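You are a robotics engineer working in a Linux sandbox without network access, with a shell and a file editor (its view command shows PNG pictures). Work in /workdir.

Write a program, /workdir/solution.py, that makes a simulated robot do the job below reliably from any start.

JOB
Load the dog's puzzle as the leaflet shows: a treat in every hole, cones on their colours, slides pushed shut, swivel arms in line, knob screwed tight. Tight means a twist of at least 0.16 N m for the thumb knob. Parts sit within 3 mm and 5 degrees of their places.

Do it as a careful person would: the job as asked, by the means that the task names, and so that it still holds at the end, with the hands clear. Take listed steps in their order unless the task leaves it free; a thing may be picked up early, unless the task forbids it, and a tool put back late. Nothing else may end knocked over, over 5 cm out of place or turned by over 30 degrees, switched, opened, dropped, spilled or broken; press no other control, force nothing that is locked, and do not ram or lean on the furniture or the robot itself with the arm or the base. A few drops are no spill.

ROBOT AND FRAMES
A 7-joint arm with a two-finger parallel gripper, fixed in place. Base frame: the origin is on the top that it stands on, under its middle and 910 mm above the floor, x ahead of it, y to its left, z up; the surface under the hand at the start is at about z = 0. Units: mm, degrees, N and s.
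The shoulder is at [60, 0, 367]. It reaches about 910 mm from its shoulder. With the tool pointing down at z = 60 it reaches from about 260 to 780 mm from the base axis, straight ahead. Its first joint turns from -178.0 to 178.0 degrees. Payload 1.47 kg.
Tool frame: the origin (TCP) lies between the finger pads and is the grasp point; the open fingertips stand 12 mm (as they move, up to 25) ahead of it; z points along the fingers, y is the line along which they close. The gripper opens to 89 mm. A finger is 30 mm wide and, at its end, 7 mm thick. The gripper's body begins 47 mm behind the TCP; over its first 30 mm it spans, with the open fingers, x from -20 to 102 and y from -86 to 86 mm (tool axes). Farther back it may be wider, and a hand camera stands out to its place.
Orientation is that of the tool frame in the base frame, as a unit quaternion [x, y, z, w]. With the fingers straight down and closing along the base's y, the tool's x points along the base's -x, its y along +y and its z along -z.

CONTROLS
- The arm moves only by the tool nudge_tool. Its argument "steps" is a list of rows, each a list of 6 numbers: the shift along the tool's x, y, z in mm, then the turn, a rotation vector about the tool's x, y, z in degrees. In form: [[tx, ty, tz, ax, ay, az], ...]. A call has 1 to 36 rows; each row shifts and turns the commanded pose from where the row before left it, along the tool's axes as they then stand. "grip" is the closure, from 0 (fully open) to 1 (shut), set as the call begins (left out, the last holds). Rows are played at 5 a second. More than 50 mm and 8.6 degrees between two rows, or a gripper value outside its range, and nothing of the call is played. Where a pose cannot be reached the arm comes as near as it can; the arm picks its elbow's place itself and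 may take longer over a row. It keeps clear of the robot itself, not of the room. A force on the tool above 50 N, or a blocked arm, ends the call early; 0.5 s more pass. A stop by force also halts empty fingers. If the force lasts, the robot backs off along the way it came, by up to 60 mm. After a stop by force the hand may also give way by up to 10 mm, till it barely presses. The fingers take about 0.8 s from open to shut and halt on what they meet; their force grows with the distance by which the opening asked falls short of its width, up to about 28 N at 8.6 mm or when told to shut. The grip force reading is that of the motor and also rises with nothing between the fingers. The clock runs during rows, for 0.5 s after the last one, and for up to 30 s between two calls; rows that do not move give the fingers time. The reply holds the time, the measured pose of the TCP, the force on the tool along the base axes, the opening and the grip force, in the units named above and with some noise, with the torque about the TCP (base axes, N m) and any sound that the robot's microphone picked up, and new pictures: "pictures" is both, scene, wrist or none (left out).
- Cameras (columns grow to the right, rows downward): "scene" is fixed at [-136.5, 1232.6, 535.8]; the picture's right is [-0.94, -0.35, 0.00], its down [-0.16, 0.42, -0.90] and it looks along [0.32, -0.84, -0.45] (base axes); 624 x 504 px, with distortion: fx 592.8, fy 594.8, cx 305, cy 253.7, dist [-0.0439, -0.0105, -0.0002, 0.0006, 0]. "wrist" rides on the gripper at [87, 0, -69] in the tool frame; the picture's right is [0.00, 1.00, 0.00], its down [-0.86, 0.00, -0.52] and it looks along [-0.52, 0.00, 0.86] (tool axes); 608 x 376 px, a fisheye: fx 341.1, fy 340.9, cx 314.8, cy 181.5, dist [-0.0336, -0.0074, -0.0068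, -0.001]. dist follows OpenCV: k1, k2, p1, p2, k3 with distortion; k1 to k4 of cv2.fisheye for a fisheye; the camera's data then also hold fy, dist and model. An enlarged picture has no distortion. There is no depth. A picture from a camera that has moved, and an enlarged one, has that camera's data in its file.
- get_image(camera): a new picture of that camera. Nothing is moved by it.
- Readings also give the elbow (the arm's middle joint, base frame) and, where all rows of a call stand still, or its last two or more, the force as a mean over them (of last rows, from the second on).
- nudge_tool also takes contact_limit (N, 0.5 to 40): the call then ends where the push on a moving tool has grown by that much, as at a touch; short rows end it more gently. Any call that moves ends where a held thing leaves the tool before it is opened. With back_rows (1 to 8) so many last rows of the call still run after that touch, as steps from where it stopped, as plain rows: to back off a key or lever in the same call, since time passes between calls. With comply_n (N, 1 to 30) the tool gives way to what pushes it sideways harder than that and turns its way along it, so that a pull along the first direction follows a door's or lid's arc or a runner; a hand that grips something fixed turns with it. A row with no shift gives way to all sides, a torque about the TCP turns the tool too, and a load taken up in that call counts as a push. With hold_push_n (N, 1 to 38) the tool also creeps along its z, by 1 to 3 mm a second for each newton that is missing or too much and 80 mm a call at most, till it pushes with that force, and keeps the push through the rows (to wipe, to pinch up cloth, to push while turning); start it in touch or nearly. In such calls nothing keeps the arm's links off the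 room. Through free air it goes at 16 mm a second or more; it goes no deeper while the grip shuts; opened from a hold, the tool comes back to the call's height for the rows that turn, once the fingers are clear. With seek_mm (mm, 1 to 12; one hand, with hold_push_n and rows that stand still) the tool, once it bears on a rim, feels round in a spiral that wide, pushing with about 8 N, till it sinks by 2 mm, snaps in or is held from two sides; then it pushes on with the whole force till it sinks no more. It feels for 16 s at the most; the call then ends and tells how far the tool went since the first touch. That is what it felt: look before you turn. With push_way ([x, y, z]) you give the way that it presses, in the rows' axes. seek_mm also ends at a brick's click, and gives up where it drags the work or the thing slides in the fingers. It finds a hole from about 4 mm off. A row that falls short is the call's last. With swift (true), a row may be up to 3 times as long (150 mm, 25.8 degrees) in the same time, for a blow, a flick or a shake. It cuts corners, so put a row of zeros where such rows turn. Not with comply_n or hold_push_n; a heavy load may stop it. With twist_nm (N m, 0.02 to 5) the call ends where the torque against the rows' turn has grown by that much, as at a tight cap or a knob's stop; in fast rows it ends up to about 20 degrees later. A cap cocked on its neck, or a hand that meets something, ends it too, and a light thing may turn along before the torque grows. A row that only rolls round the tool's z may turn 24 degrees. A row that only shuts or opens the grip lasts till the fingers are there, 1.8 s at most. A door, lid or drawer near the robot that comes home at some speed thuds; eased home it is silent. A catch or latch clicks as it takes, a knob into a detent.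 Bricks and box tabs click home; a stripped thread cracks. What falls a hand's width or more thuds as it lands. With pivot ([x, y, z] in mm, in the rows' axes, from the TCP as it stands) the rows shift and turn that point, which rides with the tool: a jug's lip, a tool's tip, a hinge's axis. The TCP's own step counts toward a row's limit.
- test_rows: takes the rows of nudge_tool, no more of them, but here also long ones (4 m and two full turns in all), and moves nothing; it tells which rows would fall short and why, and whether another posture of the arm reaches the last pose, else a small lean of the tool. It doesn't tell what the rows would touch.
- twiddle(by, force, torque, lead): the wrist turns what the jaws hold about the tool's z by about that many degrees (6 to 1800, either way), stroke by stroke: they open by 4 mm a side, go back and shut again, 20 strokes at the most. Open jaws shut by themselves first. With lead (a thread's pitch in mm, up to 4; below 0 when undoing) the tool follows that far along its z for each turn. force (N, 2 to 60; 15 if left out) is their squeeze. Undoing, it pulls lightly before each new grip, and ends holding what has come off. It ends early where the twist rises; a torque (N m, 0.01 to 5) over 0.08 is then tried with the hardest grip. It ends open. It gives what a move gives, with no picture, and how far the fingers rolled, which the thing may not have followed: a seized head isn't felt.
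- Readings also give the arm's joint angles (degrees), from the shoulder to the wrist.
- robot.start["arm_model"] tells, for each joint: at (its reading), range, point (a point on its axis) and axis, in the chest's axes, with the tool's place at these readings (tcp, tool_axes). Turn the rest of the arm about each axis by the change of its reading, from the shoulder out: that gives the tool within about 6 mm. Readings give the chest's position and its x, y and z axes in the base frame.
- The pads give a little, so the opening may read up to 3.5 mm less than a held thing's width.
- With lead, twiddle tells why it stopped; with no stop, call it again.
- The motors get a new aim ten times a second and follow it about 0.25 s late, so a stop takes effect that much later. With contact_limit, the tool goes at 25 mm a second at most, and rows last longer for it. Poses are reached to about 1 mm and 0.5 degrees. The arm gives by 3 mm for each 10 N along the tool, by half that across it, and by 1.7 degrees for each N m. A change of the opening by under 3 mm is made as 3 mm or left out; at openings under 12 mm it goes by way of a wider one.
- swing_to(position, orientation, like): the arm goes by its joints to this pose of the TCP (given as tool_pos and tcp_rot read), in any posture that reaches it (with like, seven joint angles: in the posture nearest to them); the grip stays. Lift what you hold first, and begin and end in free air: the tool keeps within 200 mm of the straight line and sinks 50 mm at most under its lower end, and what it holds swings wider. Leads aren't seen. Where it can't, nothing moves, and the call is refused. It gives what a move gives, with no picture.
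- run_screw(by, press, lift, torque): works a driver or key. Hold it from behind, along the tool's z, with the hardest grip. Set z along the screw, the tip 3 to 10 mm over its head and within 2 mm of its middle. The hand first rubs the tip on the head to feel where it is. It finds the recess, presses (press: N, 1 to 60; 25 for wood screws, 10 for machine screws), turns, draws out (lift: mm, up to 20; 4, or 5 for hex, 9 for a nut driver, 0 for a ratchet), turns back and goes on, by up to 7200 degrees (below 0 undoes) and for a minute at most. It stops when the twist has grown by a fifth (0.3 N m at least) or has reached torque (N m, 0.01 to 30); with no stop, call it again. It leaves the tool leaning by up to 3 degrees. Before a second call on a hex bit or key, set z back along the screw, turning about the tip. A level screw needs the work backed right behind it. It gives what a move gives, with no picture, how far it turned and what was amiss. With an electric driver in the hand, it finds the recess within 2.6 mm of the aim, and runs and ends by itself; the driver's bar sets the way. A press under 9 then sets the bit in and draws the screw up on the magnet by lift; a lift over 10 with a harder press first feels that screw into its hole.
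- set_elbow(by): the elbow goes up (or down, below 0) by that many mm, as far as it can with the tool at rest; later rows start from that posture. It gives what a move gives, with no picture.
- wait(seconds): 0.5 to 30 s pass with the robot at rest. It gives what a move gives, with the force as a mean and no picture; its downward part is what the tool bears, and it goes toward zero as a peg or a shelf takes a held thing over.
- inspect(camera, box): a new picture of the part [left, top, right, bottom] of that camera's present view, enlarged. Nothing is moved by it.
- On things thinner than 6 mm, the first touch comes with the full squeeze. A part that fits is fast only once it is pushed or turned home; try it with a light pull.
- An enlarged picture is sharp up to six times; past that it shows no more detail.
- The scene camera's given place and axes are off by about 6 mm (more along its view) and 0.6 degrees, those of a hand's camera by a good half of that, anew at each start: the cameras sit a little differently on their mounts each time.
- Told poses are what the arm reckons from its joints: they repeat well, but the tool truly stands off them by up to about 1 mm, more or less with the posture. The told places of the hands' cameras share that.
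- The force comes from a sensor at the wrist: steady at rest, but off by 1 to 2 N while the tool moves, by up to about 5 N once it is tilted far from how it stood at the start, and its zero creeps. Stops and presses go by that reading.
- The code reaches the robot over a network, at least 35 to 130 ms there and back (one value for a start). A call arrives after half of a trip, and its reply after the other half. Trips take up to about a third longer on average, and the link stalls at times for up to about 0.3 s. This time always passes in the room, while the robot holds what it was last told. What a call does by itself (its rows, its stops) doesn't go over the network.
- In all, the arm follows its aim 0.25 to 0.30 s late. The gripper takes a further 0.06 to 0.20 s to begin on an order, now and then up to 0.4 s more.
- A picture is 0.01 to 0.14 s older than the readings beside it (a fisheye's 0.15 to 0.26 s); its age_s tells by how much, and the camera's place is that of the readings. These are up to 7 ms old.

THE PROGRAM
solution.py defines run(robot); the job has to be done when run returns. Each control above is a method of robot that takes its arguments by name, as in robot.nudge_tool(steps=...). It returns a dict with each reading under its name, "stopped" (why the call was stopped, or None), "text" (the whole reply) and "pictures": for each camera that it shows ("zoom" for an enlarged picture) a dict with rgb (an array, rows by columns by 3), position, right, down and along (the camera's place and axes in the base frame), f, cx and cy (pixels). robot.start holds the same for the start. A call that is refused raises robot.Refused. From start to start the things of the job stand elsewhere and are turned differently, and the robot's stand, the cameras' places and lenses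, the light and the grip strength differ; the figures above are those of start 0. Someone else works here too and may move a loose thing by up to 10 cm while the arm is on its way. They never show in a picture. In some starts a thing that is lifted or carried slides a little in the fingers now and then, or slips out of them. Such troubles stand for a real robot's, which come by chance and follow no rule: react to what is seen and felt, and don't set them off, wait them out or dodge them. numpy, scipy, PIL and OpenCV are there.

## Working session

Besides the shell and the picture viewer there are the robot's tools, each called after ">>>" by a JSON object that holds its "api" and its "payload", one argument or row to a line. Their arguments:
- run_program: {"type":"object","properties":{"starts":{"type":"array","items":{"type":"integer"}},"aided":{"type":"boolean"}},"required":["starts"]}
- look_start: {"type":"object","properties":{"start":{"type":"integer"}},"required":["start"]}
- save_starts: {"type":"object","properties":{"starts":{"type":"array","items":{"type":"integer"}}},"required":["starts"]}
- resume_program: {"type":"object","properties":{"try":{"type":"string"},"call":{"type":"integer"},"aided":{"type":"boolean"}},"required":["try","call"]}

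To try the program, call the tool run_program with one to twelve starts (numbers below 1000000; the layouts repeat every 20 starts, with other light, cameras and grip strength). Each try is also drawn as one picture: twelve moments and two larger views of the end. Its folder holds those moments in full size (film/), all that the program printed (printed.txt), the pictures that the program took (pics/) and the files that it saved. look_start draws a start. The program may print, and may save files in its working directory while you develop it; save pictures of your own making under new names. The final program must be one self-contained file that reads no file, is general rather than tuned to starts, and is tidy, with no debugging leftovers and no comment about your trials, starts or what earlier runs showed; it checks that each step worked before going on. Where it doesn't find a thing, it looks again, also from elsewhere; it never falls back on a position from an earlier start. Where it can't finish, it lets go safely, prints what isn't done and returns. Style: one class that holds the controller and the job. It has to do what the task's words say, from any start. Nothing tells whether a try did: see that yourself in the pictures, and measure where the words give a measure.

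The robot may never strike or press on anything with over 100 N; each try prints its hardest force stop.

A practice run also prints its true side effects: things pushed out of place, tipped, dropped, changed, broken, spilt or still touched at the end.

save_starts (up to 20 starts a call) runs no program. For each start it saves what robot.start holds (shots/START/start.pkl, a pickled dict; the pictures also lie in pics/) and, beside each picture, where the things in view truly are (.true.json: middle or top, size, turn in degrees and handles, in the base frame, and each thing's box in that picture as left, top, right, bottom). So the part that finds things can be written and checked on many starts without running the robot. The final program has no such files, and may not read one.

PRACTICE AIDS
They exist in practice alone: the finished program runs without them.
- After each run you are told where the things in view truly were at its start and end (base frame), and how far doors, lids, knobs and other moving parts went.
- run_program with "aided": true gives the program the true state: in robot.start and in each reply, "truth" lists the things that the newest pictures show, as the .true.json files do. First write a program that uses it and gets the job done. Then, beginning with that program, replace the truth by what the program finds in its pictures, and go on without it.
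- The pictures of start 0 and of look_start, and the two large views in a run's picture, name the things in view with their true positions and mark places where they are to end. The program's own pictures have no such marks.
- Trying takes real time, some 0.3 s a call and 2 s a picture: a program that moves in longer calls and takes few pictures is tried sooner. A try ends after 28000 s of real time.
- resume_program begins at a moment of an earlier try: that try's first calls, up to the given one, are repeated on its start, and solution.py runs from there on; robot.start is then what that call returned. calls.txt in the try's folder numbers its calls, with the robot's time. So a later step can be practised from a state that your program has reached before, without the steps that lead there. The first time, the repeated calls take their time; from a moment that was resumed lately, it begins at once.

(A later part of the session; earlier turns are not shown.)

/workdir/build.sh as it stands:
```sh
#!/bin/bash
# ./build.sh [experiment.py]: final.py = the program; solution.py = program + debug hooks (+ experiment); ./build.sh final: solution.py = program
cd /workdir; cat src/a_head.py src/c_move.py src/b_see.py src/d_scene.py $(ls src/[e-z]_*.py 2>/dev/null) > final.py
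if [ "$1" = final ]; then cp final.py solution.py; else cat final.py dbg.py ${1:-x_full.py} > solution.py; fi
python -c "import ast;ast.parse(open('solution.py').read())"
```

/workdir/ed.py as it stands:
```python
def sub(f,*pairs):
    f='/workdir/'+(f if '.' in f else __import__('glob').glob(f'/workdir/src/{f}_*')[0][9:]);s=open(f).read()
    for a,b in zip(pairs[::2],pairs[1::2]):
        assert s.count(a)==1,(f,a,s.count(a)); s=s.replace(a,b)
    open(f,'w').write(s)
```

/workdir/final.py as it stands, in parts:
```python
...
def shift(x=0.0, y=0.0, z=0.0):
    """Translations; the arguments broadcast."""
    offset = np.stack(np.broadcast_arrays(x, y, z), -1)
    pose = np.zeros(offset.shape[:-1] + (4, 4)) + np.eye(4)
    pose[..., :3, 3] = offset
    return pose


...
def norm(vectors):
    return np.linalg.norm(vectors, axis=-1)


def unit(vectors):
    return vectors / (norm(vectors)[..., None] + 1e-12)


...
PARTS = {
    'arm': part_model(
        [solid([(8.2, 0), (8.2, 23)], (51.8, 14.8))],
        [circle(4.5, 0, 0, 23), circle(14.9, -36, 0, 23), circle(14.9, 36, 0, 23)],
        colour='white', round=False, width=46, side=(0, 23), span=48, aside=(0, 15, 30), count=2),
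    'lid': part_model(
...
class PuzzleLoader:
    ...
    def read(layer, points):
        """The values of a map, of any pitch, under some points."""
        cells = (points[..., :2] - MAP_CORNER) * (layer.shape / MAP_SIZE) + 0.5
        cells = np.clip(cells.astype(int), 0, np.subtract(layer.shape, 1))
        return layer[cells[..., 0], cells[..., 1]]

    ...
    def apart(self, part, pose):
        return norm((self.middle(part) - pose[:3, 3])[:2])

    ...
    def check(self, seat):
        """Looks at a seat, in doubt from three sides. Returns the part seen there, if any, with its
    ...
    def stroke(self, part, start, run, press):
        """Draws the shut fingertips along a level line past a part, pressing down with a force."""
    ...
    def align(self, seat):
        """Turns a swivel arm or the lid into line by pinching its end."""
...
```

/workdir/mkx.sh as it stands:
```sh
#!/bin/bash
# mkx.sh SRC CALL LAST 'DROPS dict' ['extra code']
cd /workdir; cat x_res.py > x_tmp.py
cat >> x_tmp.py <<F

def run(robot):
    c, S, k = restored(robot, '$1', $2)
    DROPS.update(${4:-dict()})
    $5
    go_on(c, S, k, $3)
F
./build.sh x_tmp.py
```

View /workdir/runs/034_start37/film.png

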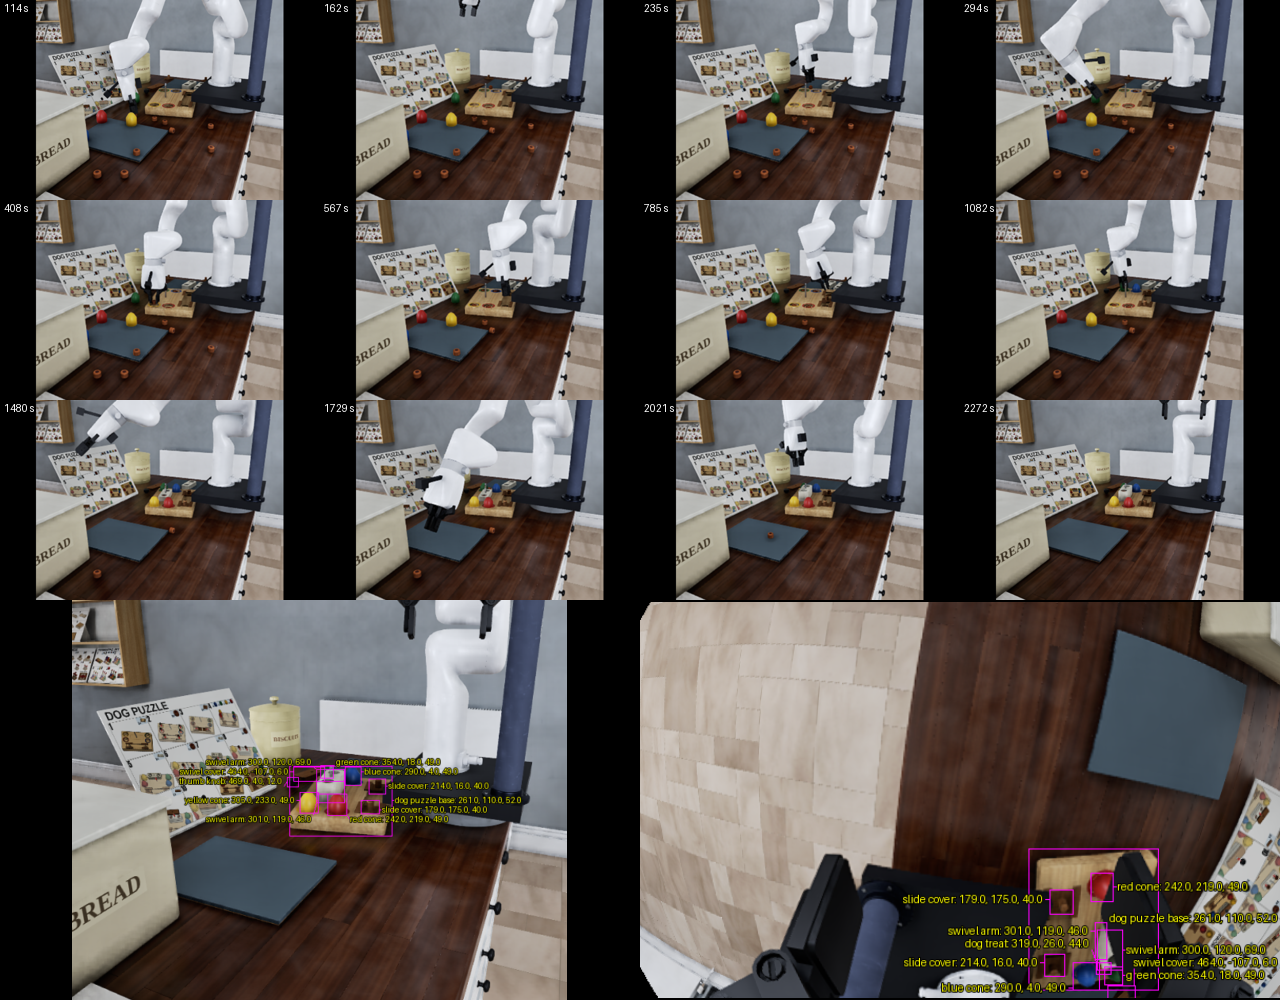

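```bash
cd /workdir && cat > e15.py <<'EOF'
from ed import sub
sub('d', "bearings = np.arange(-130, 120, 40) + offset", "bearings = np.arange(offset - 130, 111, 40)",
"""        far = [bearing for bearing in bearings[::-1] + 20 if self.read(""", """        far = [bearing for bearing in np.minimum(bearings[::-1] + 20, 105) if self.read(""",
'''            if not any(other is part for other in self.loose):
                near = [other for other in self.loose
                        if other.kind == part.kind and self.apart(other, part.pose) < 130]
                if not near:
                    return None
                part, views = min(near, key=lambda other: self.apart(other, part.pose)), []
''', '''            if not any(other is part for other in self.loose):
                near = [other for other in self.loose
                        if other.kind == part.kind and self.apart(other, part.pose) < 130]
                if near:
                    part, views = min(near, key=lambda other: self.apart(other, part.pose)), []
                elif len(views) > 1:
                    return None
                else:                       # it may be half hidden: the close pictures will tell
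                    part.merit = 1.0
                    self.loose.append(part)
''')
sub('f', '''        if norm(run) > 1:
            self.stroke(part, start + 1.5 * Z, run, 3)
            part.pose = shift(*run) @ part.pose
''', '''        if norm(run) > 1:
            self.stroke(part, start + 1.5 * Z, run, 3)
            part.pose = shift(*run / 2) @ part.pose     # it may have followed, or not
''')
sub('e', '''        return offsets[cost.argmin()]

    def best_stroke''', '''        best = offsets[cost.argmin()]
        return unit(best) * min(norm(best), 1.2 * PARTS[part.kind].width)

    def best_stroke''')
EOF
python e15.py && ./mkx.sh 028_start37 1205 17 && echo ok
```

```text
ok
```

>>> {"api": "resume_program", "payload": {
  "try": "028_start37",
  "call": 1205
}}

```text
start 37: the program ran to its end; ended at 2460 s after 286 calls; force stops 0; side effects: none; picture: runs/035_start37/film.png
truly, at the start (base frame, mm): dog puzzle base middle [261.0, 110.0, 52.0], turned -77.0 degrees; dog treat middle [261.0, 319.0, 8.0], turned -37.0 degrees; dog treat middle [189.0, 590.0, 18.0], turned -92.0 degrees; dog treat middle [208.0, 334.0, 8.0], turned 94.0 degrees; dog treat middle [239.0, 721.0, 8.0], turned 158.0 degrees; dog treat middle [-12.0, 459.0, 8.0], turned 45.0 degrees; dog treat middle [361.0, 314.0, 8.0], turned -164.0 degrees; dog treat middle [152.0, 393.0, 11.0], turned 84.0 degrees; dog treat middle [31.0, 293.0, 8.0], turned 4.0 degrees; dog treat middle [540.0, 546.0, 8.0], turned -115.0 degrees; dog treat middle [171.0, 688.0, 8.0], turned 1.0 degrees; red cone middle [442.0, 437.0, 35.0], turned -169.0 degrees; yellow cone middle [317.0, 411.0, 35.0], turned -108.0 degrees; green cone middle [451.0, 154.0, 25.0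], turned 131.0 degrees; blue cone middle [404.0, 591.0, 35.0], turned 60.0 degrees; slide cover middle [231.0, -366.0, 14.0], turned -123.0 degrees
truly, at the end (base frame, mm): dog puzzle base middle [261.0, 110.0, 52.0], turned -77.0 degrees; dog treat middle [303.0, 40.0, 44.0], turned -42.0 degrees; red cone middle [242.0, 219.0, 49.0], turned -140.0 degrees; yellow cone middle [305.0, 233.0, 49.0], turned -115.0 degrees; green cone middle [354.0, 18.0, 49.0], turned -7.0 degrees; blue cone middle [291.0, 4.0, 49.0], turned 57.0 degrees; slide cover middle [214.0, 17.0, 40.0], turned -77.0 degrees; slide cover middle [180.0, 175.0, 40.0], turned -77.0 degrees; swivel arm middle [300.0, 119.0, 46.0], turned -79.0 degrees; swivel arm middle [300.0, 120.0, 69.0], turned 76.0 degrees; swivel cover middle [464.0, -107.0, 6.0], turned -105.0 degrees; thumb knob middle [469.0, 4.0, 12.0], turned -87.0 degrees; biscuit barrel lid middle [640.0, -200.0, 189.0], turned -120.0 degrees; biscuit barrel middle [640.0, -200.0, 86.0], turned -120.0 degrees
truly, parts that move: top cutlery unit drawer slides from 0 (shut) to 475 (open) mm: 0 at the start, 0 to 0 on the way, 0 at the end; second cutlery unit drawer slides from 0 (shut) to 475 (open) mm: 0 at the start, 0 to 0 on the way, 0 at the end
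right treat in the upper arm inf 2452;
```

```bash
cd /workdir && cut -c1-200 runs/035_start37/log.txt | grep -v "see_base\|fit see_seat\|check\|measure\|>study\|g=1.00\|<drag" | head -60
```

```text
>fill right treat in the upper arm @2085.4 #0
  <study -> {kind=treat pose=<[316.7  18.6  43.2] y45.8 t89.8> merit=2.00} (1.9)
  plan {kind=treat pose=<[316.7  18.6  43.2] y45.8 t89.8> merit=2.00} right treat in the upper arm 0 -> None (0.4)
  >drag {kind=treat pose=<[316.7  18.6  43.2] y45.8 t89.8> merit=2.00} [-22.9  13.2   0. ] @2103.3 #20
    best_stroke arr(1464, 4, 4) <[322.2  24.3  55.3] y0.0 t0.0> <[299.4  37.5  55.3] y0.0 t0.0> 0 -> <[-8.8  4.7 27.1] y-30.4 t10.0> (1.3)
    lower <[313.4  29.   82.4] y-30.4 t10.0> -> True (0.0)
  <study -> {kind=treat pose=<[312.1  24.   45.3] y48.7 t89.7> merit=2.00} (4.1)
  plan {kind=treat pose=<[312.1  24.   45.3] y48.7 t89.7> merit=2.00} right treat in the upper arm 1 -> None (0.3)
  >drag {kind=treat pose=<[312.1  24.   45.3] y48.7 t89.7> merit=2.00} [-22.9  13.2   0. ] @2151.0 #54
    best_stroke arr(1464, 4, 4) <[317.3  30.   57.4] y0.0 t0.0> <[294.5  43.2  57.4] y0.0 t0.0> 0 -> <[ 5.6 -5.1 28.4] y136.8 t20.0> (1.2)
    lower <[322.9  24.9  85.8] y136.8 t20.0> -> True (0.0)
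  <study -> {kind=treat pose=<[303.2  31.2  43.9] y-130.3 t90.6> merit=2.00} (1.4)
  plan {kind=treat pose=<[303.2  31.2  43.9] y-130.3 t90.6> merit=2.00} right treat in the upper arm 2 -> None (0.3)
  >drag {kind=treat pose=<[303.2  31.2  43.9] y-130.3 t90.6> merit=2.00} [-22.9  13.2   0. ] @2200.7 #88
    best_stroke arr(1464, 4, 4) <[308.5  37.4  55.9] y0.0 t0.0> <[285.6  50.6  55.9] y0.0 t0.0> 0 -> <[-9.3 -3.  27. ] y15.2 t10.0> (0.7)
    lower <[299.2  34.5  82.9] y15.2 t10.0> -> True (0.0)
  <study -> {kind=treat pose=<[306.3  50.1  44.9] y51.4 t101.4> merit=2.00} (2.6)
  plan {kind=treat pose=<[306.3  50.1  44.9] y51.4 t101.4> merit=2.00} right treat in the upper arm 3 -> None (0.3)
  >drag {kind=treat pose=<[306.3  50.1  44.9] y51.4 t101.4> merit=2.00} [-25.5   6.8   0. ] @2238.7 #118
    best_stroke arr(1464, 4, 4) <[303.8  46.9  56.4] y0.0 t0.0> <[278.3  53.8  56.4] y0.0 t0.0> 0 -> <[-6.4 -7.  26.5] y60.4 t10.0> (0.6)
    lower <[297.5  39.9  82.9] y60.4 t10.0> -> True (0.0)
  <study -> {kind=treat pose=<[295.3  37.3  44.3] y47.8 t89.9> merit=2.00} (4.1)
  plan {kind=treat pose=<[295.3  37.3  44.3] y47.8 t89.9> merit=2.00} right treat in the upper arm 4 -> None (0.3)
  >drag {kind=treat pose=<[295.3  37.3  44.3] y47.8 t89.9> merit=2.00} [-22.9  13.2   0. ] @2289.5 #156
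    best_stroke arr(1464, 4, 4) <[300.6  43.2  56.3] y0.0 t0.0> <[277.8  56.4  56.3] y0.0 t0.0> 0 -> <[-8.1 -6.  26.9] y45.4 t10.0> (0.5)
    lower <[292.5  37.2  83.2] y45.4 t10.0> -> True (0.0)
  <study -> None (4.4)
  <study -> None (2.9)
  >look_round 20 @2363.7 #212
    . #213 nudge_tool g=0.00 [193.8, -123.7, 177.9] F[1.1, -0.9, -0.3] w88.7 0.2N   
  <look_round -> True (4.2)
  >look_round 10 @2408.3 #248
    . #249 nudge_tool g=0.00 [407.2, -414.0, 420.5] F[1.1, -0.4, 0.2] w88.7 0.1N   
  <look_round -> True (4.2)
<fill -> inf (45.2)
```

```bash
cd /workdir && cat > e16.py <<'EOF'
from ed import sub
sub('f', '''            for seat in self.seated:
                if PARTS[seat.kind].span and self.held is None:
                    misfits[seat.name] = self.check(seat).misfit
                    if misfits[seat.name] > 1:
                        self.align(seat)
                        misfits[seat.name] = self.check(seat).misfit
''', '''            misfits.update(self.straighten())
''',
'''    def withdraw(self):''', '''    def straighten(self):
        """Turns back what has swivelled out of line; returns the misfits of all that can swivel."""
        misfits = {}
        for seat in self.seated:
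            if PARTS[seat.kind].span and self.held is None:
                misfits[seat.name] = self.check(seat).misfit
                if misfits[seat.name] > 1:
                    self.align(seat)
                    misfits[seat.name] = self.check(seat).misfit
        return misfits

    def withdraw(self):''',
'''        for attempt in range(11):
            if released''', '''        for attempt in range(11):
            if attempt and seat.kind == 'treat':
                self.straighten()
            if released''')
EOF
python e16.py && ./build.sh && cat x_full.py && cat sum.py | head -30
```

```text
def run(robot):
    c = PuzzleLoader(Spy(robot))
    try: c.load()
    except Exception: log(traceback.format_exc()); print('CRASH', traceback.format_exc()[-300:])
    print(c.state['t'], 's', CALLS[0], 'calls', round(time.process_time()), 'cpu', {k: round(v) for k, v in STAT.items()})
"""sum.py RUN : one line of anomalies for each fill"""
import sys,glob,re
for d in sorted(glob.glob(f'/workdir/runs/{sys.argv[1]}*')):
    try: L=open(d+'/log.txt').read().split('\n')
    except OSError: print(d,'no log');continue
    print('==',d.split('/')[-1],open(d+'/printed.txt').read().strip().replace('\n',' | ')[-150:])
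    cur=['start',0];ev=[];cnt={}
    def flush():
        if ev: print(f'  L{cur[1]} {cur[0]}:',' '.join(ev)[:int(sys.argv[2]) if len(sys.argv)>2 else 260])
    for k,l in enumerate(L):
        s=l.strip()
        if s.startswith('>fill'): flush();cur=[re.sub('treat under the|treat in the|swivel ','t',s[6:].split('@')[0].strip())+' '+s.split()[-1],k+1];ev=[]
        elif s.startswith('<study -> None'): ev.append('study-')
        elif s.startswith('<pick -> False'): ev.append('pick-')
        elif s.startswith('<line_up -> None'): ev.append('lineup-')
        elif s.startswith('<place -> False'): ev.append('PLACE-')
        elif s.startswith('<check') and float(re.search('misfit=([\\w.]+)',s)[1])>1: ev.append('MISFIT'+re.search('misfit=([\\w.]+)',s)[1])
        elif s.startswith(('>drag','>coax')): ev.append(s[1:5].upper())
        elif s.startswith('DROPPED'): ev.append('DROP')
        elif s.startswith('>align'): ev.append('ALIGN')
        elif s.startswith('leg') and '-> False' in s: ev.append('LEG-')
        elif s.startswith('<calibrate -> False'): ev.append('CALIB-')
        elif s.startswith('>look_round') and cur[1]: ev.append('LOOK')
        elif s.startswith('>find_base'): ev.append('FINDBASE')
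        elif s.startswith('<set_aside'): ev.append('aside'+'+-'['False' in s])
        elif s.startswith('travel failed'): ev.append('trav-')
        elif s.startswith('!!'): ev.append('refused')
        elif s.startswith('lower') and 'False' in s: ev.append('low-')
        elif s.startswith('best_put') and 'None' in s: ev.append('noput')
        elif s.startswith('plan'):
```

>>> {"api": "run_program", "payload": {
  "starts": [40,46,56,58,42,47]
}}

```text
start 40: the program ran to its end; ended at 1564 s after 953 calls; force stops 0; side effects: none; picture: runs/036_start40/film.png
truly, at the start (base frame, mm): dog puzzle base middle [270.0, 185.0, 52.0], turned -90.0 degrees; dog treat middle [25.0, 266.0, 8.0], turned -26.0 degrees; dog treat middle [231.0, 643.0, 18.0], turned 162.0 degrees; dog treat middle [92.0, 607.0, 8.0], turned -56.0 degrees; dog treat middle [109.0, 662.0, 8.0], turned -176.0 degrees; dog treat middle [277.0, 397.0, 8.0], turned 164.0 degrees; dog treat middle [409.0, 329.0, 8.0], turned -109.0 degrees; dog treat middle [153.0, 694.0, 12.0], turned -79.0 degrees; dog treat middle [485.0, 536.0, 8.0], turned 9.0 degrees; dog treat middle [369.0, 602.0, 18.0], turned -19.0 degrees; dog treat middle [348.0, 410.0, 8.0], turned -136.0 degrees; red cone middle [234.0, 799.0, 25.0], turned -126.0 degrees; yellow cone middle [433.0, 404.0, 25.0], turned 125.0 degrees; green cone middle [96.0, 532.0, 25.0], turned -102.0 degrees; blue cone middle [417.0, 534.0, 35.0], turned -99.0 degrees; slide cover middle [280.0, -84.0, 24.0], turned -82.0 degrees
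truly, at the end (base frame, mm): dog puzzle base middle [269.0, 185.0, 52.0], turned -90.0 degrees; red cone middle [274.0, 295.0, 49.0], turned 146.0 degrees; yellow cone middle [339.0, 295.0, 49.0], turned 124.0 degrees; green cone middle [339.0, 74.0, 49.0], turned -98.0 degrees; blue cone middle [275.0, 75.0, 49.0], turned -105.0 degrees; slide cover middle [203.0, 266.0, 40.0], turned -90.0 degrees; slide cover middle [204.0, 104.0, 40.0], turned -90.0 degrees; swivel arm middle [309.0, 184.0, 46.0], turned -90.0 degrees; swivel arm middle [310.0, 185.0, 69.0], turned 89.0 degrees; swivel cover middle [309.0, 185.0, 86.0], turned -90.0 degrees; thumb knob middle [309.0, 185.0, 104.0], turned 26.0 degrees; dog puzzle leaflet middle [593.0, 282.0, 133.0], turned -95.0 degrees
The puzzle is loaded.
1564.1 s 953 calls 126 cpu {'straight': 193, 'glide': 172, 'swing': 320}

start 46: the program ran to its end; ended at 1672 s after 1054 calls; force stops 0; side effects: none; picture: runs/036_start46/film.png
truly, at the start (base frame, mm): dog puzzle base middle [313.0, 128.0, 52.0], turned -89.0 degrees; dog treat middle [42.0, 601.0, 8.0], turned 11.0 degrees; dog treat middle [73.0, 369.0, 8.0], turned -9.0 degrees; dog treat middle [141.0, 741.0, 8.0], turned -29.0 degrees; dog treat middle [77.0, 303.0, 8.0], turned 55.0 degrees; dog treat middle [302.0, 344.0, 8.0], turned -51.0 degrees; dog treat middle [474.0, 354.0, 8.0], turned -142.0 degrees; dog treat middle [263.0, 657.0, 18.0], turned 117.0 degrees; dog treat middle [236.0, 369.0, 8.0], turned -75.0 degrees; dog treat middle [196.0, 580.0, 18.0], turned -132.0 degrees; dog treat middle [454.0, 292.0, 8.0], turned 68.0 degrees; red cone middle [-2.0, 444.0, 25.0], turned -136.0 degrees; yellow cone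 middle [288.0, 454.0, 35.0], turned -103.0 degrees; green cone middle [508.0, 594.0, 25.0], turned 113.0 degrees; blue cone middle [426.0, 638.0, 35.0], turned 8.0 degrees; slide cover middle [476.0, -272.0, 14.0], turned 148.0 degrees
truly, at the end (base frame, mm): dog puzzle base middle [313.0, 128.0, 52.0], turned -89.0 degrees; dog treat middle [315.0, 239.0, 27.0], turned -123.0 degrees; red cone middle [250.0, 361.0, 21.0], turned -120.0 degrees; yellow cone middle [380.0, 239.0, 49.0], turned -99.0 degrees; green cone middle [385.0, 19.0, 49.0], turned 112.0 degrees; blue cone middle [321.0, 17.0, 49.0], turned 11.0 degrees; slide cover middle [250.0, 45.0, 40.0], turned -89.0 degrees; slide cover middle [244.0, 207.0, 40.0], turned 91.0 degrees; swivel arm middle [353.0, 128.0, 46.0], turned -89.0 degrees; swivel arm middle [353.0, 129.0, 69.0], turned -88.0 degrees; swivel cover middle [353.0, 128.0, 86.0], turned -89.0 degrees; thumb knob middle [353.0, 129.0, 104.0], turned 91.0 degrees; dog puzzle leaflet middle [642.0, 234.0, 133.0], turned -86.0 degrees; biscuit barrel lid middle [640.0, -150.0, 189.0], turned -120.0 degrees
The puzzle is loaded.
1671.7 s 1054 calls 148 cpu {'straight': 202, 'glide': 164, 'swing': 374}

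start 56: the program ran to its end; ended at 1558 s after 973 calls; force stops 0; side effects: none; picture: runs/036_start56/film.png
truly, at the start (base frame, mm): dog puzzle base middle [256.0, 133.0, 52.0], turned -93.0 degrees; dog treat middle [402.0, 579.0, 18.0], turned -131.0 degrees; dog treat middle [323.0, 618.0, 18.0], turned -162.0 degrees; dog treat middle [272.0, 594.0, 18.0], turned -59.0 degrees; dog treat middle [538.0, 492.0, 8.0], turned 84.0 degrees; dog treat middle [84.0, 416.0, 8.0], turned 46.0 degrees; dog treat middle [65.0, 478.0, 8.0], turned 100.0 degrees; dog treat middle [282.0, 340.0, 8.0], turned -141.0 degrees; dog treat middle [475.0, 285.0, 8.0], turned 124.0 degrees; dog treat middle [231.0, 464.0, 18.0], turned -72.0 degrees; red cone middle [172.0, 621.0, 35.0], turned -55.0 degrees; yellow cone middle [415.0, 298.0, 25.0], turned -57.0 degrees; green cone middle [72.0, 303.0, 25.0], turned 16.0 degrees; blue cone middle [164.0, 356.0, 25.0], turned 31.0 degrees; slide cover middle [280.0, -182.0, 24.0], turned -134.0 degrees; slide cover middle [223.0, -307.0, 14.0], turned -174.0 degrees
truly, at the end (base frame, mm): dog puzzle base middle [256.0, 133.0, 52.0], turned -93.0 degrees; red cone middle [267.0, 242.0, 49.0], turned -56.0 degrees; yellow cone middle [332.0, 238.0, 49.0], turned -62.0 degrees; green cone middle [319.0, 19.0, 49.0], turned -50.0 degrees; blue cone middle [254.0, 23.0, 49.0], turned 83.0 degrees; slide cover middle [194.0, 217.0, 40.0], turned -93.0 degrees; slide cover middle [185.0, 56.0, 40.0], turned -93.0 degrees; swivel arm middle [296.0, 131.0, 46.0], turned -94.0 degrees; swivel arm middle [296.0, 130.0, 69.0], turned 87.0 degrees; swivel cover middle [296.0, 130.0, 86.0], turned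 86.0 degrees; thumb knob middle [295.0, 130.0, 104.0], turned 137.0 degrees; dog puzzle leaflet middle [646.0, 250.0, 133.0], turned -93.0 degrees
The puzzle is loaded.
1558.1 s 973 calls 126 cpu {'straight': 165, 'glide': 141, 'swing': 317}

start 58: the program ran to its end; ended at 1581 s after 978 calls; force stops 0; side effects: none; picture: runs/036_start58/film.png
truly, at the start (base frame, mm): dog puzzle base middle [245.0, 19.0, 52.0], turned -92.0 degrees; dog treat middle [218.0, 220.0, 8.0], turned -159.0 degrees; dog treat middle [58.0, 460.0, 8.0], turned -126.0 degrees; dog treat middle [487.0, 17.0, 8.0], turned -77.0 degrees; dog treat middle [107.0, 248.0, 8.0], turned 38.0 degrees; dog treat middle [491.0, 265.0, 8.0], turned -76.0 degrees; dog treat middle [300.0, 318.0, 18.0], turned 178.0 degrees; dog treat middle [286.0, 415.0, 18.0], turned 144.0 degrees; dog treat middle [386.0, 346.0, 18.0], turned 146.0 degrees; dog treat middle [32.0, 228.0, 8.0], turned 157.0 degrees; dog treat middle [70.0, 370.0, 8.0], turned 151.0 degrees; red cone middle [120.0, 349.0, 21.0], turned -74.0 degrees; yellow cone middle [129.0, 564.0, 25.0], turned 101.0 degrees; green cone middle [387.0, 467.0, 35.0], turned 51.0 degrees; blue cone middle [306.0, 240.0, 25.0], turned -130.0 degrees; slide cover middle [357.0, -451.0, 14.0], turned -76.0 degrees
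truly, at the end (base frame, mm): dog puzzle base middle [245.0, 19.0, 52.0], turned -92.0 degrees; red cone middle [254.0, 129.0, 49.0], turned 13.0 degrees; yellow cone middle [319.0, 126.0, 49.0], turned 98.0 degrees; blue cone middle [247.0, -91.0, 49.0], turned -74.0 degrees; slide cover middle [183.0, 102.0, 40.0], turned 88.0 degrees; slide cover middle [176.0, -60.0, 40.0], turned 88.0 degrees; swivel arm middle [286.0, 17.0, 69.0], turned -92.0 degrees; swivel arm middle [286.0, 17.0, 46.0], turned 88.0 degrees; swivel cover middle [286.0, 17.0, 86.0], turned 88.0 degrees; thumb knob middle [285.0, 18.0, 104.0], turned -78.0 degrees; dog puzzle leaflet middle [644.0, 138.0, 133.0], turned -84.0 degrees; biscuit barrel lid middle [640.0, -300.0, 189.0], turned -120.0 degrees
The puzzle is loaded.
1580.4 s 977 calls 127 cpu {'straight': 137, 'glide': 193, 'swing': 310}

start 42: the program ran to its end; ended at 1630 s after 1013 calls; force stops 0; side effects: none; picture: runs/036_start42/film.png
truly, at the start (base frame, mm): dog puzzle base middle [246.0, 91.0, 52.0], turned -94.0 degrees; dog treat middle [454.0, 262.0, 8.0], turned 23.0 degrees; dog treat middle [493.0, 519.0, 8.0], turned 90.0 degrees; dog treat middle [171.0, 501.0, 18.0], turned 83.0 degrees; dog treat middle [8.0, 362.0, 8.0], turned -39.0 degrees; dog treat middle [335.0, 548.0, 18.0], turned 3.0 degrees; dog treat middle [432.0, 313.0, 8.0], turned 100.0 degrees; dog treat middle [175.0, 598.0, 18.0], turned 71.0 degrees; dog treat middle [231.0, 659.0, 8.0], turned -21.0 degrees; dog treat middle [74.0, 266.0, 8.0], turned -12.0 degrees; dog treat middle [113.0, 394.0, 8.0], turned -133.0 degrees; red cone middle [393.0, 418.0, 35.0], turned 38.0 degrees; yellow cone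 middle [126.0, 305.0, 25.0], turned 88.0 degrees; green cone middle [311.0, 433.0, 35.0], turned 33.0 degrees; blue cone middle [459.0, 168.0, 25.0], turned 162.0 degrees; slide cover middle [466.0, -364.0, 14.0], turned 59.0 degrees
truly, at the end (base frame, mm): dog puzzle base middle [245.0, 91.0, 52.0], turned -94.0 degrees; red cone middle [259.0, 200.0, 49.0], turned 41.0 degrees; yellow cone middle [324.0, 196.0, 49.0], turned 84.0 degrees; green cone middle [308.0, -25.0, 49.0], turned 31.0 degrees; blue cone middle [242.0, -19.0, 49.0], turned 65.0 degrees; slide cover middle [185.0, 176.0, 40.0], turned 86.0 degrees; slide cover middle [173.0, 15.0, 40.0], turned 86.0 degrees; swivel arm middle [286.0, 87.0, 46.0], turned -94.0 degrees; swivel arm middle [285.0, 88.0, 69.0], turned 86.0 degrees; swivel cover middle [285.0, 87.0, 86.0], turned 86.0 degrees; thumb knob middle [285.0, 88.0, 104.0], turned -49.0 degrees; dog puzzle leaflet middle [631.0, 230.0, 133.0], turned -99.0 degrees
The puzzle is loaded.
1630.2 s 1013 calls 123 cpu {'straight': 209, 'glide': 196, 'swing': 285}

start 47: the program ran to its end; ended at 1840 s after 1196 calls; force stops 0; side effects: none; picture: runs/036_start47/film.png
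truly, at the start (base frame, mm): dog puzzle base middle [278.0, 145.0, 52.0], turned -80.0 degrees; dog treat middle [566.0, 607.0, 8.0], turned 46.0 degrees; dog treat middle [461.0, 445.0, 8.0], turned 178.0 degrees; dog treat middle [195.0, 619.0, 18.0], turned -83.0 degrees; dog treat middle [44.0, 324.0, 8.0], turned -57.0 degrees; dog treat middle [225.0, 519.0, 18.0], turned -19.0 degrees; dog treat middle [510.0, 523.0, 8.0], turned -29.0 degrees; dog treat middle [209.0, 361.0, 8.0], turned -168.0 degrees; dog treat middle [172.0, 559.0, 18.0], turned 137.0 degrees; dog treat middle [241.0, 642.0, 18.0], turned 110.0 degrees; dog treat middle [8.0, 533.0, 8.0], turned -77.0 degrees; red cone middle [285.0, 360.0, 25.0], turned -153.0 degrees; yellow cone middle [133.0, 743.0, 25.0], turned 67.0 degrees; green cone middle [442.0, 385.0, 25.0], turned -39.0 degrees; blue cone middle [358.0, 405.0, 25.0], turned 148.0 degrees; slide cover middle [246.0, -228.0, 24.0], turned -91.0 degrees
truly, at the end (base frame, mm): dog puzzle base middle [278.0, 145.0, 52.0], turned -80.0 degrees; red cone middle [263.0, 254.0, 49.0], turned -176.0 degrees; yellow cone middle [328.0, 267.0, 49.0], turned 61.0 degrees; green cone middle [367.0, 50.0, 49.0], turned -42.0 degrees; blue cone middle [302.0, 39.0, 49.0], turned 144.0 degrees; slide cover middle [199.0, 213.0, 40.0], turned -80.0 degrees; slide cover middle [228.0, 54.0, 40.0], turned -80.0 degrees; swivel arm middle [318.0, 152.0, 69.0], turned -80.0 degrees; swivel arm middle [318.0, 152.0, 46.0], turned 100.0 degrees; swivel cover middle [317.0, 152.0, 86.0], turned -79.0 degrees; thumb knob middle [317.0, 152.0, 104.0], turned 66.0 degrees; dog puzzle leaflet middle [616.0, 243.0, 133.0], turned -97.0 degrees
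The puzzle is loaded.
1839.4 s 1195 calls 157 cpu {'straight': 161, 'glide': 219, 'swing': 433}
```

```bash
cd /workdir; python sum.py 036 200; grep -n "fill red cone" runs/036_start46/log.txt; awk '/>fill red cone/{p=1} p{print} /<fill/{if(p)exit}' runs/036_start46/log.txt | cut -c1-200 | grep -v "fit see_base"
```

```text
== 036_start40 The puzzle is loaded. | 1564.1 s 953 calls 126 cpu {'straight': 193, 'glide': 172, 'swing': 320}
  L408 lower tarm #576: cost104
  L510 upper tarm #707: low- low-
== 036_start42 The puzzle is loaded. | 1630.2 s 1013 calls 123 cpu {'straight': 209, 'glide': 196, 'swing': 285}
  L196 left slide #323: low- low- low-
  L375 yellow cone #564: meas:v133=.17
  L569 left t upper arm #826: seat:v205=.67
== 036_start46 The puzzle is loaded. | 1671.7 s 1054 calls 148 cpu {'straight': 202, 'glide': 164, 'swing': 374}
  L196 left slide #307: pick:v84=.06 pick-
  L385 red cone #575: THUD#598 LEG- trav- lineup- held:v144=.32 held:v144=.29 held:v144=.35 held:v144=.31 held:v144=.39 held:v144=.31 held:v144=.39 held:v144=.30 held:v144=.27 held:v144=.36 held:v144=.41 held:v144=.34 held
  L488 lower tarm #691: low-
  L662 right t upper arm #911: seat:v241=.68
  L736 knob #1002: held:v261=.43
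== 036_start47 The puzzle is loaded. | 1839.4 s 1195 calls 157 cpu {'straight': 161, 'glide': 219, 'swing': 433}
  L10 t blue cone #60: held:v26=.31
  L136 t left slide #227: SLIP#249 LEG- trav- lineup- held:v64=.16 held:v64=.09 held:v64=.17 held:v64=.15 held:v64=.16 held:v64=.26 held:v64=.16 held:v64=.09 held:v64=.17 held:v64=.09 held:v64=.15 held:v64=.16 held:v64=.15 hel
  L217 t right slide #346: seat:v94=.47 seat:v96=.52 seat:v98=.48 MISFITinf
  L259 left slide #399: low- low- low-
  L531 left t lower arm #750: seat:v189=.57 seat:v191=.37 seat:v193=.55 MISFITinf
  L578 right t lower arm #802: seat:v207=.55 seat:v209=.56 seat:v211=.45 MISFITinf
  L625 upper tarm #862: held:v230=.57 low-
  L657 left t upper arm #904: seat:v234=.60 seat:v236=.40 seat:v238=.58 MISFITinf
  L709 right t upper arm #960: seat:v254=.59 seat:v256=.38 seat:v258=.47 MISFITinf
  L791 knob #1070: cost153 held:v287=.71 held:v287=.71 held:v287=.71 held:v287=.35 held:v287=.33 held:v287=.24 held:v287=.24 held:v287=.71 held:v287=.71 held:v287=.36 held:v287=.37 held:v287=.23 held:v287=.26 aside+ cos
== 036_start56 The puzzle is loaded. | 1558.1 s 973 calls 126 cpu {'straight': 165, 'glide': 141, 'swing': 317}
  L196 left slide #314: low-
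  L248 right slide #375: low-
  L332 green cone #481: lineup-
  L567 left t upper arm #779: seat:v201=.69
== 036_start58 The puzzle is loaded. | 1580.4 s 977 calls 127 cpu {'straight': 137, 'glide': 193, 'swing': 310}
  L197 left slide #317: held:v87=.45 held:v87=.43 held:v87=.28 held:v87=.30 held:v87=.23 held:v87=.32 held:v87=.35 low- lineup-
  L403 red cone #579: refused
  L610 right t upper arm #834: seat:v214=.25 seat:v216=.68
385:>fill red cone @915.6 #575
>fill red cone @915.6 #575
  >study {kind=red pose=<[ -0.6 444.2  -1.3] y2.5 t1.0> merit=2.14} @915.6 #575
    measure {kind=red pose=<[ -0.6 444.2  -1.3] y2.5 t1.0> merit=2.14} [v140,v142] -> 0.96 (0.1)
  <study -> {kind=red pose=<[ -1.  444.2  -0.2] y6.5 t0.0> merit=2.00} (1.8)
  plan {kind=red pose=<[ -1.  444.2  -0.2] y6.5 t0.0> merit=2.00} red cone 0 -> {cost=2.13 hold=<[ 0.   0.  37.8] y0.0 t0.0> direct=True} (2.1)
  >pick {kind=red pose=<[ -1.  444.2  -0.2] y6.5 t0.0> merit=2.00} {cost=2.13 hold=<[ 0.   0.  37.8] y0.0 t0.0> direct=True} @924.3 #584
    . #585 nudge_tool g=0.44 [-29.8, 469.5, 168.5] F[-0.5, 0.4, 0.3] w48.8 0.0N   
    fit pick [v143] 1.00 d[ 0.2 -0.1  0.1  0.  -0.   0. ]
    lower <[ -0.8 444.1  37.7] y96.5 t0.0> -> True (0.0)
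    . #593 nudge_tool g=0.57 [-1.0, 444.4, 37.8] F[-0.8, 0.4, 0.5] w41.7 18.2N   
  <pick -> True (0.1)
  >place red cone @942.3 #596
    best_put {cost=arr(24,)} -> <[316.3 237.5  23.5] y91.4 t0.0> (0.0)
    >line_up red cone <[316.3 237.5  23.5] y91.4 t0.0> @942.3 #596
      . #598 swing_to g=-1.00 [295.3, 275.6, 153.7] F[0.5, -0.9, 0.6] w36.7 0.2N the held thing left the tool; the commanded pose is now the measured one ['heard: thud'] 
      leg curved tight False/10 cost 0 2s -> False <[316.2 237.5 160. ] y91.4 t0.0>
      travel failed <[316.2 237.5 160. ] y91.4 t0.0>
    <line_up -> None (0.0)
    fit see_held [v144] 0.32 d[-0.4  0.7  0.8 -1.2 -0.2  0. ]
    fit see_held [v144] 0.29 d[ 0.8 -0.4  0.6 -2.1 -0.2 -0. ]
    fit see_held [v144] 0.35 d[ 0.5 -1.1 -1.8 -0.   0.1  0. ]
    fit see_held [v144] 0.31 d[ 0.4  2.2  0.8  1.8  0.1 -0. ]
    fit see_held [v144] 0.39 d[-0.4  0.  -0.4 -1.  -0.2 -0.1]
    fit see_held [v144] 0.31 d[-0.2 -0.   0.1 -1.3 -0.1  0. ]
    fit see_held [v144] 0.39 d[-0.1 -1.   0.3 -0.2  0.  -0. ]
    fit see_held [v144] 0.30 d[0.6 0.  0.4 2.6 0.4 0. ]
    fit see_held [v144] 0.27 d[ 0.1 -1.3 -0.3 -1.8 -0.8 -0.1]
    fit see_held [v144] 0.36 d[ 1.1  0.3  0.7 -0.9 -0.7  0.2]
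    fit see_held [v144] 0.41 d[ 1.5 -1.5 -1.5 -3.  -1.8 -0. ]
    fit see_held [v144] 0.34 d[0.5 2.5 1.2 2.6 0.  0.6]
    fit see_held [v144] 0.37 d[ 0.8 -0.9 -0.7  3.3 -0.6 -1.1]
    fit see_held [v144] 0.23 d[-0.7 -0.9 -0.7 -1.6  0.2 -0.9]
    fit see_held [v144] 0.44 d[-0.  -1.2 -0.6  0.8 -2.8 -0. ]
    fit see_held [v144] 0.30 d[ 1.7 -0.2  0.9  0.  -1.8  0.6]
    see_held  -> False (0.2)
  <place -> None (0.2)
  >check red cone @950.7 #600
    see_base  -> True (0.1)
    fit see_seat [v146] 0.57 n31 first 0.14 
    see_base  -> True (0.1)
    fit see_seat [v148] 0.44 n31 first 0.27 
    see_base  -> True (0.1)
    fit see_seat [v150] 0.52 n31 first 0.18 
  <check -> {kind=red pose=<[316.3 237.5  23.5] y-88.6 t0.0> merit=2.00 misfit=inf} (1.7)
  >look_round 0 @958.5 #610
    . #611 nudge_tool g=0.00 [335.0, 204.8, 193.8] F[-0.7, 0.3, 0.3] w88.7 0.0N   
    leg curved tight False/9 cost 149 2s -> True <[-90.6 413.6 420. ] y110.0 t12.0>
  <look_round -> True (6.9)
  >study {kind=red pose=<[267.8 306.8   5. ] y1.1 t1.0> merit=1.54} @1003.6 #650
    measure {kind=red pose=<[267.8 306.8   5. ] y1.1 t1.0> merit=1.54} [v164,v166] -> 0.98 (1.1)
  <study -> {kind=red pose=<[267.6 322.5  34. ] y92.4 t122.1> merit=2.00} (3.1)
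  plan {kind=red pose=<[267.6 322.5  34. ] y92.4 t122.1> merit=2.00} red cone 1 -> {cost=198.10 hold=<[-18.4   0.   11.9] y180.0 t70.0> direct=False} (6.0)
  >pick {kind=red pose=<[267.6 322.5  34. ] y92.4 t122.1> merit=2.00} {cost=198.10 hold=<[-18.4   0.   11.9] y180.0 t70.0> direct=False} @1016.8 #658
    . #659 nudge_tool g=0.44 [303.9, 320.0, 174.6] F[-0.9, 0.0, 0.3] w50.0 0.1N   
    fit pick [v167] 0.94 d[-1.   0.7 -0.3  0.  -0.   0. ]
    lower <[267.4 303.4  43. ] y-87.6 t12.1> -> True (0.0)
    . #667 nudge_tool g=0.57 [267.7, 303.3, 43.2] F[-1.2, -0.2, 1.5] w41.7 18.0N   
  <pick -> True (0.1)
  >set_aside  @1041.8 #670
    fit see_held [v168] 0.87 d[ 0.2  0.6 -0.7  0.1 -0.2  0.2]
    see_held  -> True (0.0)
    best_put {cost=arr(192,)} -> <[248.3 372.5  20.9] y-30.0 t90.0> (0.0)
    fit see_held [v169] 0.77 d[ 0.8 -0.9  0.2 -0.4 -0.6  0.1]
    fit see_held [v169] 0.77 d[-0.9  0.2  5.7 -0.5 -1.   0.1]
    fit see_held [v169] 0.79 d[ 0.1 -0.4  3.5  5.2  8.7  0.1]
    fit see_held [v169] 0.83 d[ 1.2 -0.7 -0.5 -3.  -5.1 -0.5]
    see_held  -> True (0.1)
    fit see_held [v170] 0.78 d[-0.3 -0.2 -2.9 -3.2 -5.4  0.4]
    fit see_held [v170] 0.39 d[-1.9  1.   0.6  0.   0.  -0.1]
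    fit see_held [v170] 0.76 d[-0.4 -0.1  0.1  2.3  3.9  0.4]
    fit see_held [v170] 0.70 d[-0.5 -0.  -2.5 -5.1 -8.8  0.3]
    fit see_held [v170] 0.62 d[-1.1  0.8  3.8  3.8  6.4 -0.1]
    fit see_held [v170] 0.51 d[ 0.2 -0.5  1.1 -1.5 -2.7  0.2]
    fit see_held [v170] 0.73 d[ 1.7 -1.  -6.  -0.4 -0.5 -0.2]
    fit see_held [v170] 0.36 d[-1.3  0.3  1.3  1.3  2.1  0.1]
    fit see_held [v170] 0.76 d[-0.3 -0.3 -3.  -4.2 -5.2  0.6]
    fit see_held [v170] 0.61 d[-1.8  1.8  0.6  0.1  1.1 -1.5]
    fit see_held [v170] 0.78 d[-0.4 -0.2  0.2  2.3  4.   0.6]
    fit see_held [v170] 0.67 d[-0.5 -0.3 -1.2 -4.4 -7.7  0.8]
    fit see_held [v170] 0.66 d[-0.9  1.3  3.3  3.4  5.7 -1.2]
    fit see_held [v170] 0.54 d[-0.7 -0.5 -0.1 -2.4 -4.8  1.5]
    fit see_held [v170] 0.77 d[ 1.9 -1.  -4.8  2.8 -0.4 -0.6]
    fit see_held [v170] 0.38 d[-0.7 -0.9  0.7  0.5  0.4  3.6]
    see_held  -> True (0.2)
    best_put {cost=arr(144,)} -> <[228.3 372.5  20.9] y-30.0 t90.0> (0.0)
    fit see_held [v171] 0.78 d[ 0.1 -0.  -0.2 -0.3 -0.4  0.3]
    fit see_held [v171] 0.80 d[-1.6  1.   5.3 -0.4 -0.8  0.3]
    fit see_held [v171] 0.80 d[-0.6  0.4  2.9  5.3  9.1  0.3]
    fit see_held [v171] 0.84 d[ 0.4  0.1 -2.  -4.2 -7.2 -0.1]
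    see_held  -> True (0.1)
    . #683 nudge_tool g=-1.00 [237.6, 368.2, 39.0] F[-1.2, 0.2, 0.5] w41.7 18.1N stopped in row 9: the force on the tool changed by as much as was asked; the commanded pose now lies on the ro  
    lower <[237.4 366.9  38.3] y-30.1 t19.9> 6 -> True (0.0)
    . #684 nudge_tool g=0.45 [237.8, 366.8, 39.0] F[-1.0, 0.3, 0.3] w48.8 0.1N   
  <set_aside -> True (0.7)
  >check red cone @1061.6 #686
    see_base  -> True (0.1)
    fit see_seat [v173] 1.00 n2 first 0.8 [ 0.6 -1.2 -1.4 -0.3 -0.   0.2]
  <check -> {kind=red pose=<[316.3 237.   22.5] y-88.3 t0.3> merit=2.00 misfit=0.56} (0.3)
<fill -> 0.56 (23.1)
```

```bash
cd /workdir && python show.py 036_start46 173:s11 150:s11 && grep -n "def " src/b_see.py && sed -n '/def edge_points\|def visible_edges/,$p' src/b_see.py | head -5
```

```text
4:    def eye(self, view):
8:    def project(self, view, points):
19:    def record(self, picture):
35:    def settle(self):
40:    def photo(self):
44:    def close_up(self, points, margin):
59:    def silhouette(self, view, bodies, grow=0):
72:    def disc(radius):
75:    def colours(self, view):
113:    def hidden(points, eye, bodies):
124:    def outline(self, model, pose, view, cover):
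140:    def blurred(view, level):
150:    def find_edges(self, view, pose, edges, reach):
179:    def fit(self, model, pose, views, reaches=(5, 3, 2, 1.2, 0.8), slack=(9,) * 6, cover=(),
228:    def grid(pitch, z=0.0):
233:    def from_above(self, views, layers, z, pitch=2):
253:    def footprint(self, model, pose, size, corner, pitch, grow=0):
261:    def contours(channels, faint):
267:    def matches(self, tint, picture, model, pitch, least):
278:        def overlap(layer, kernel):
298:    def usable(self, view, points):
303:    def sample(self, views, points):
311:    def spot_base(self, views):
317:            def redness(side):
```

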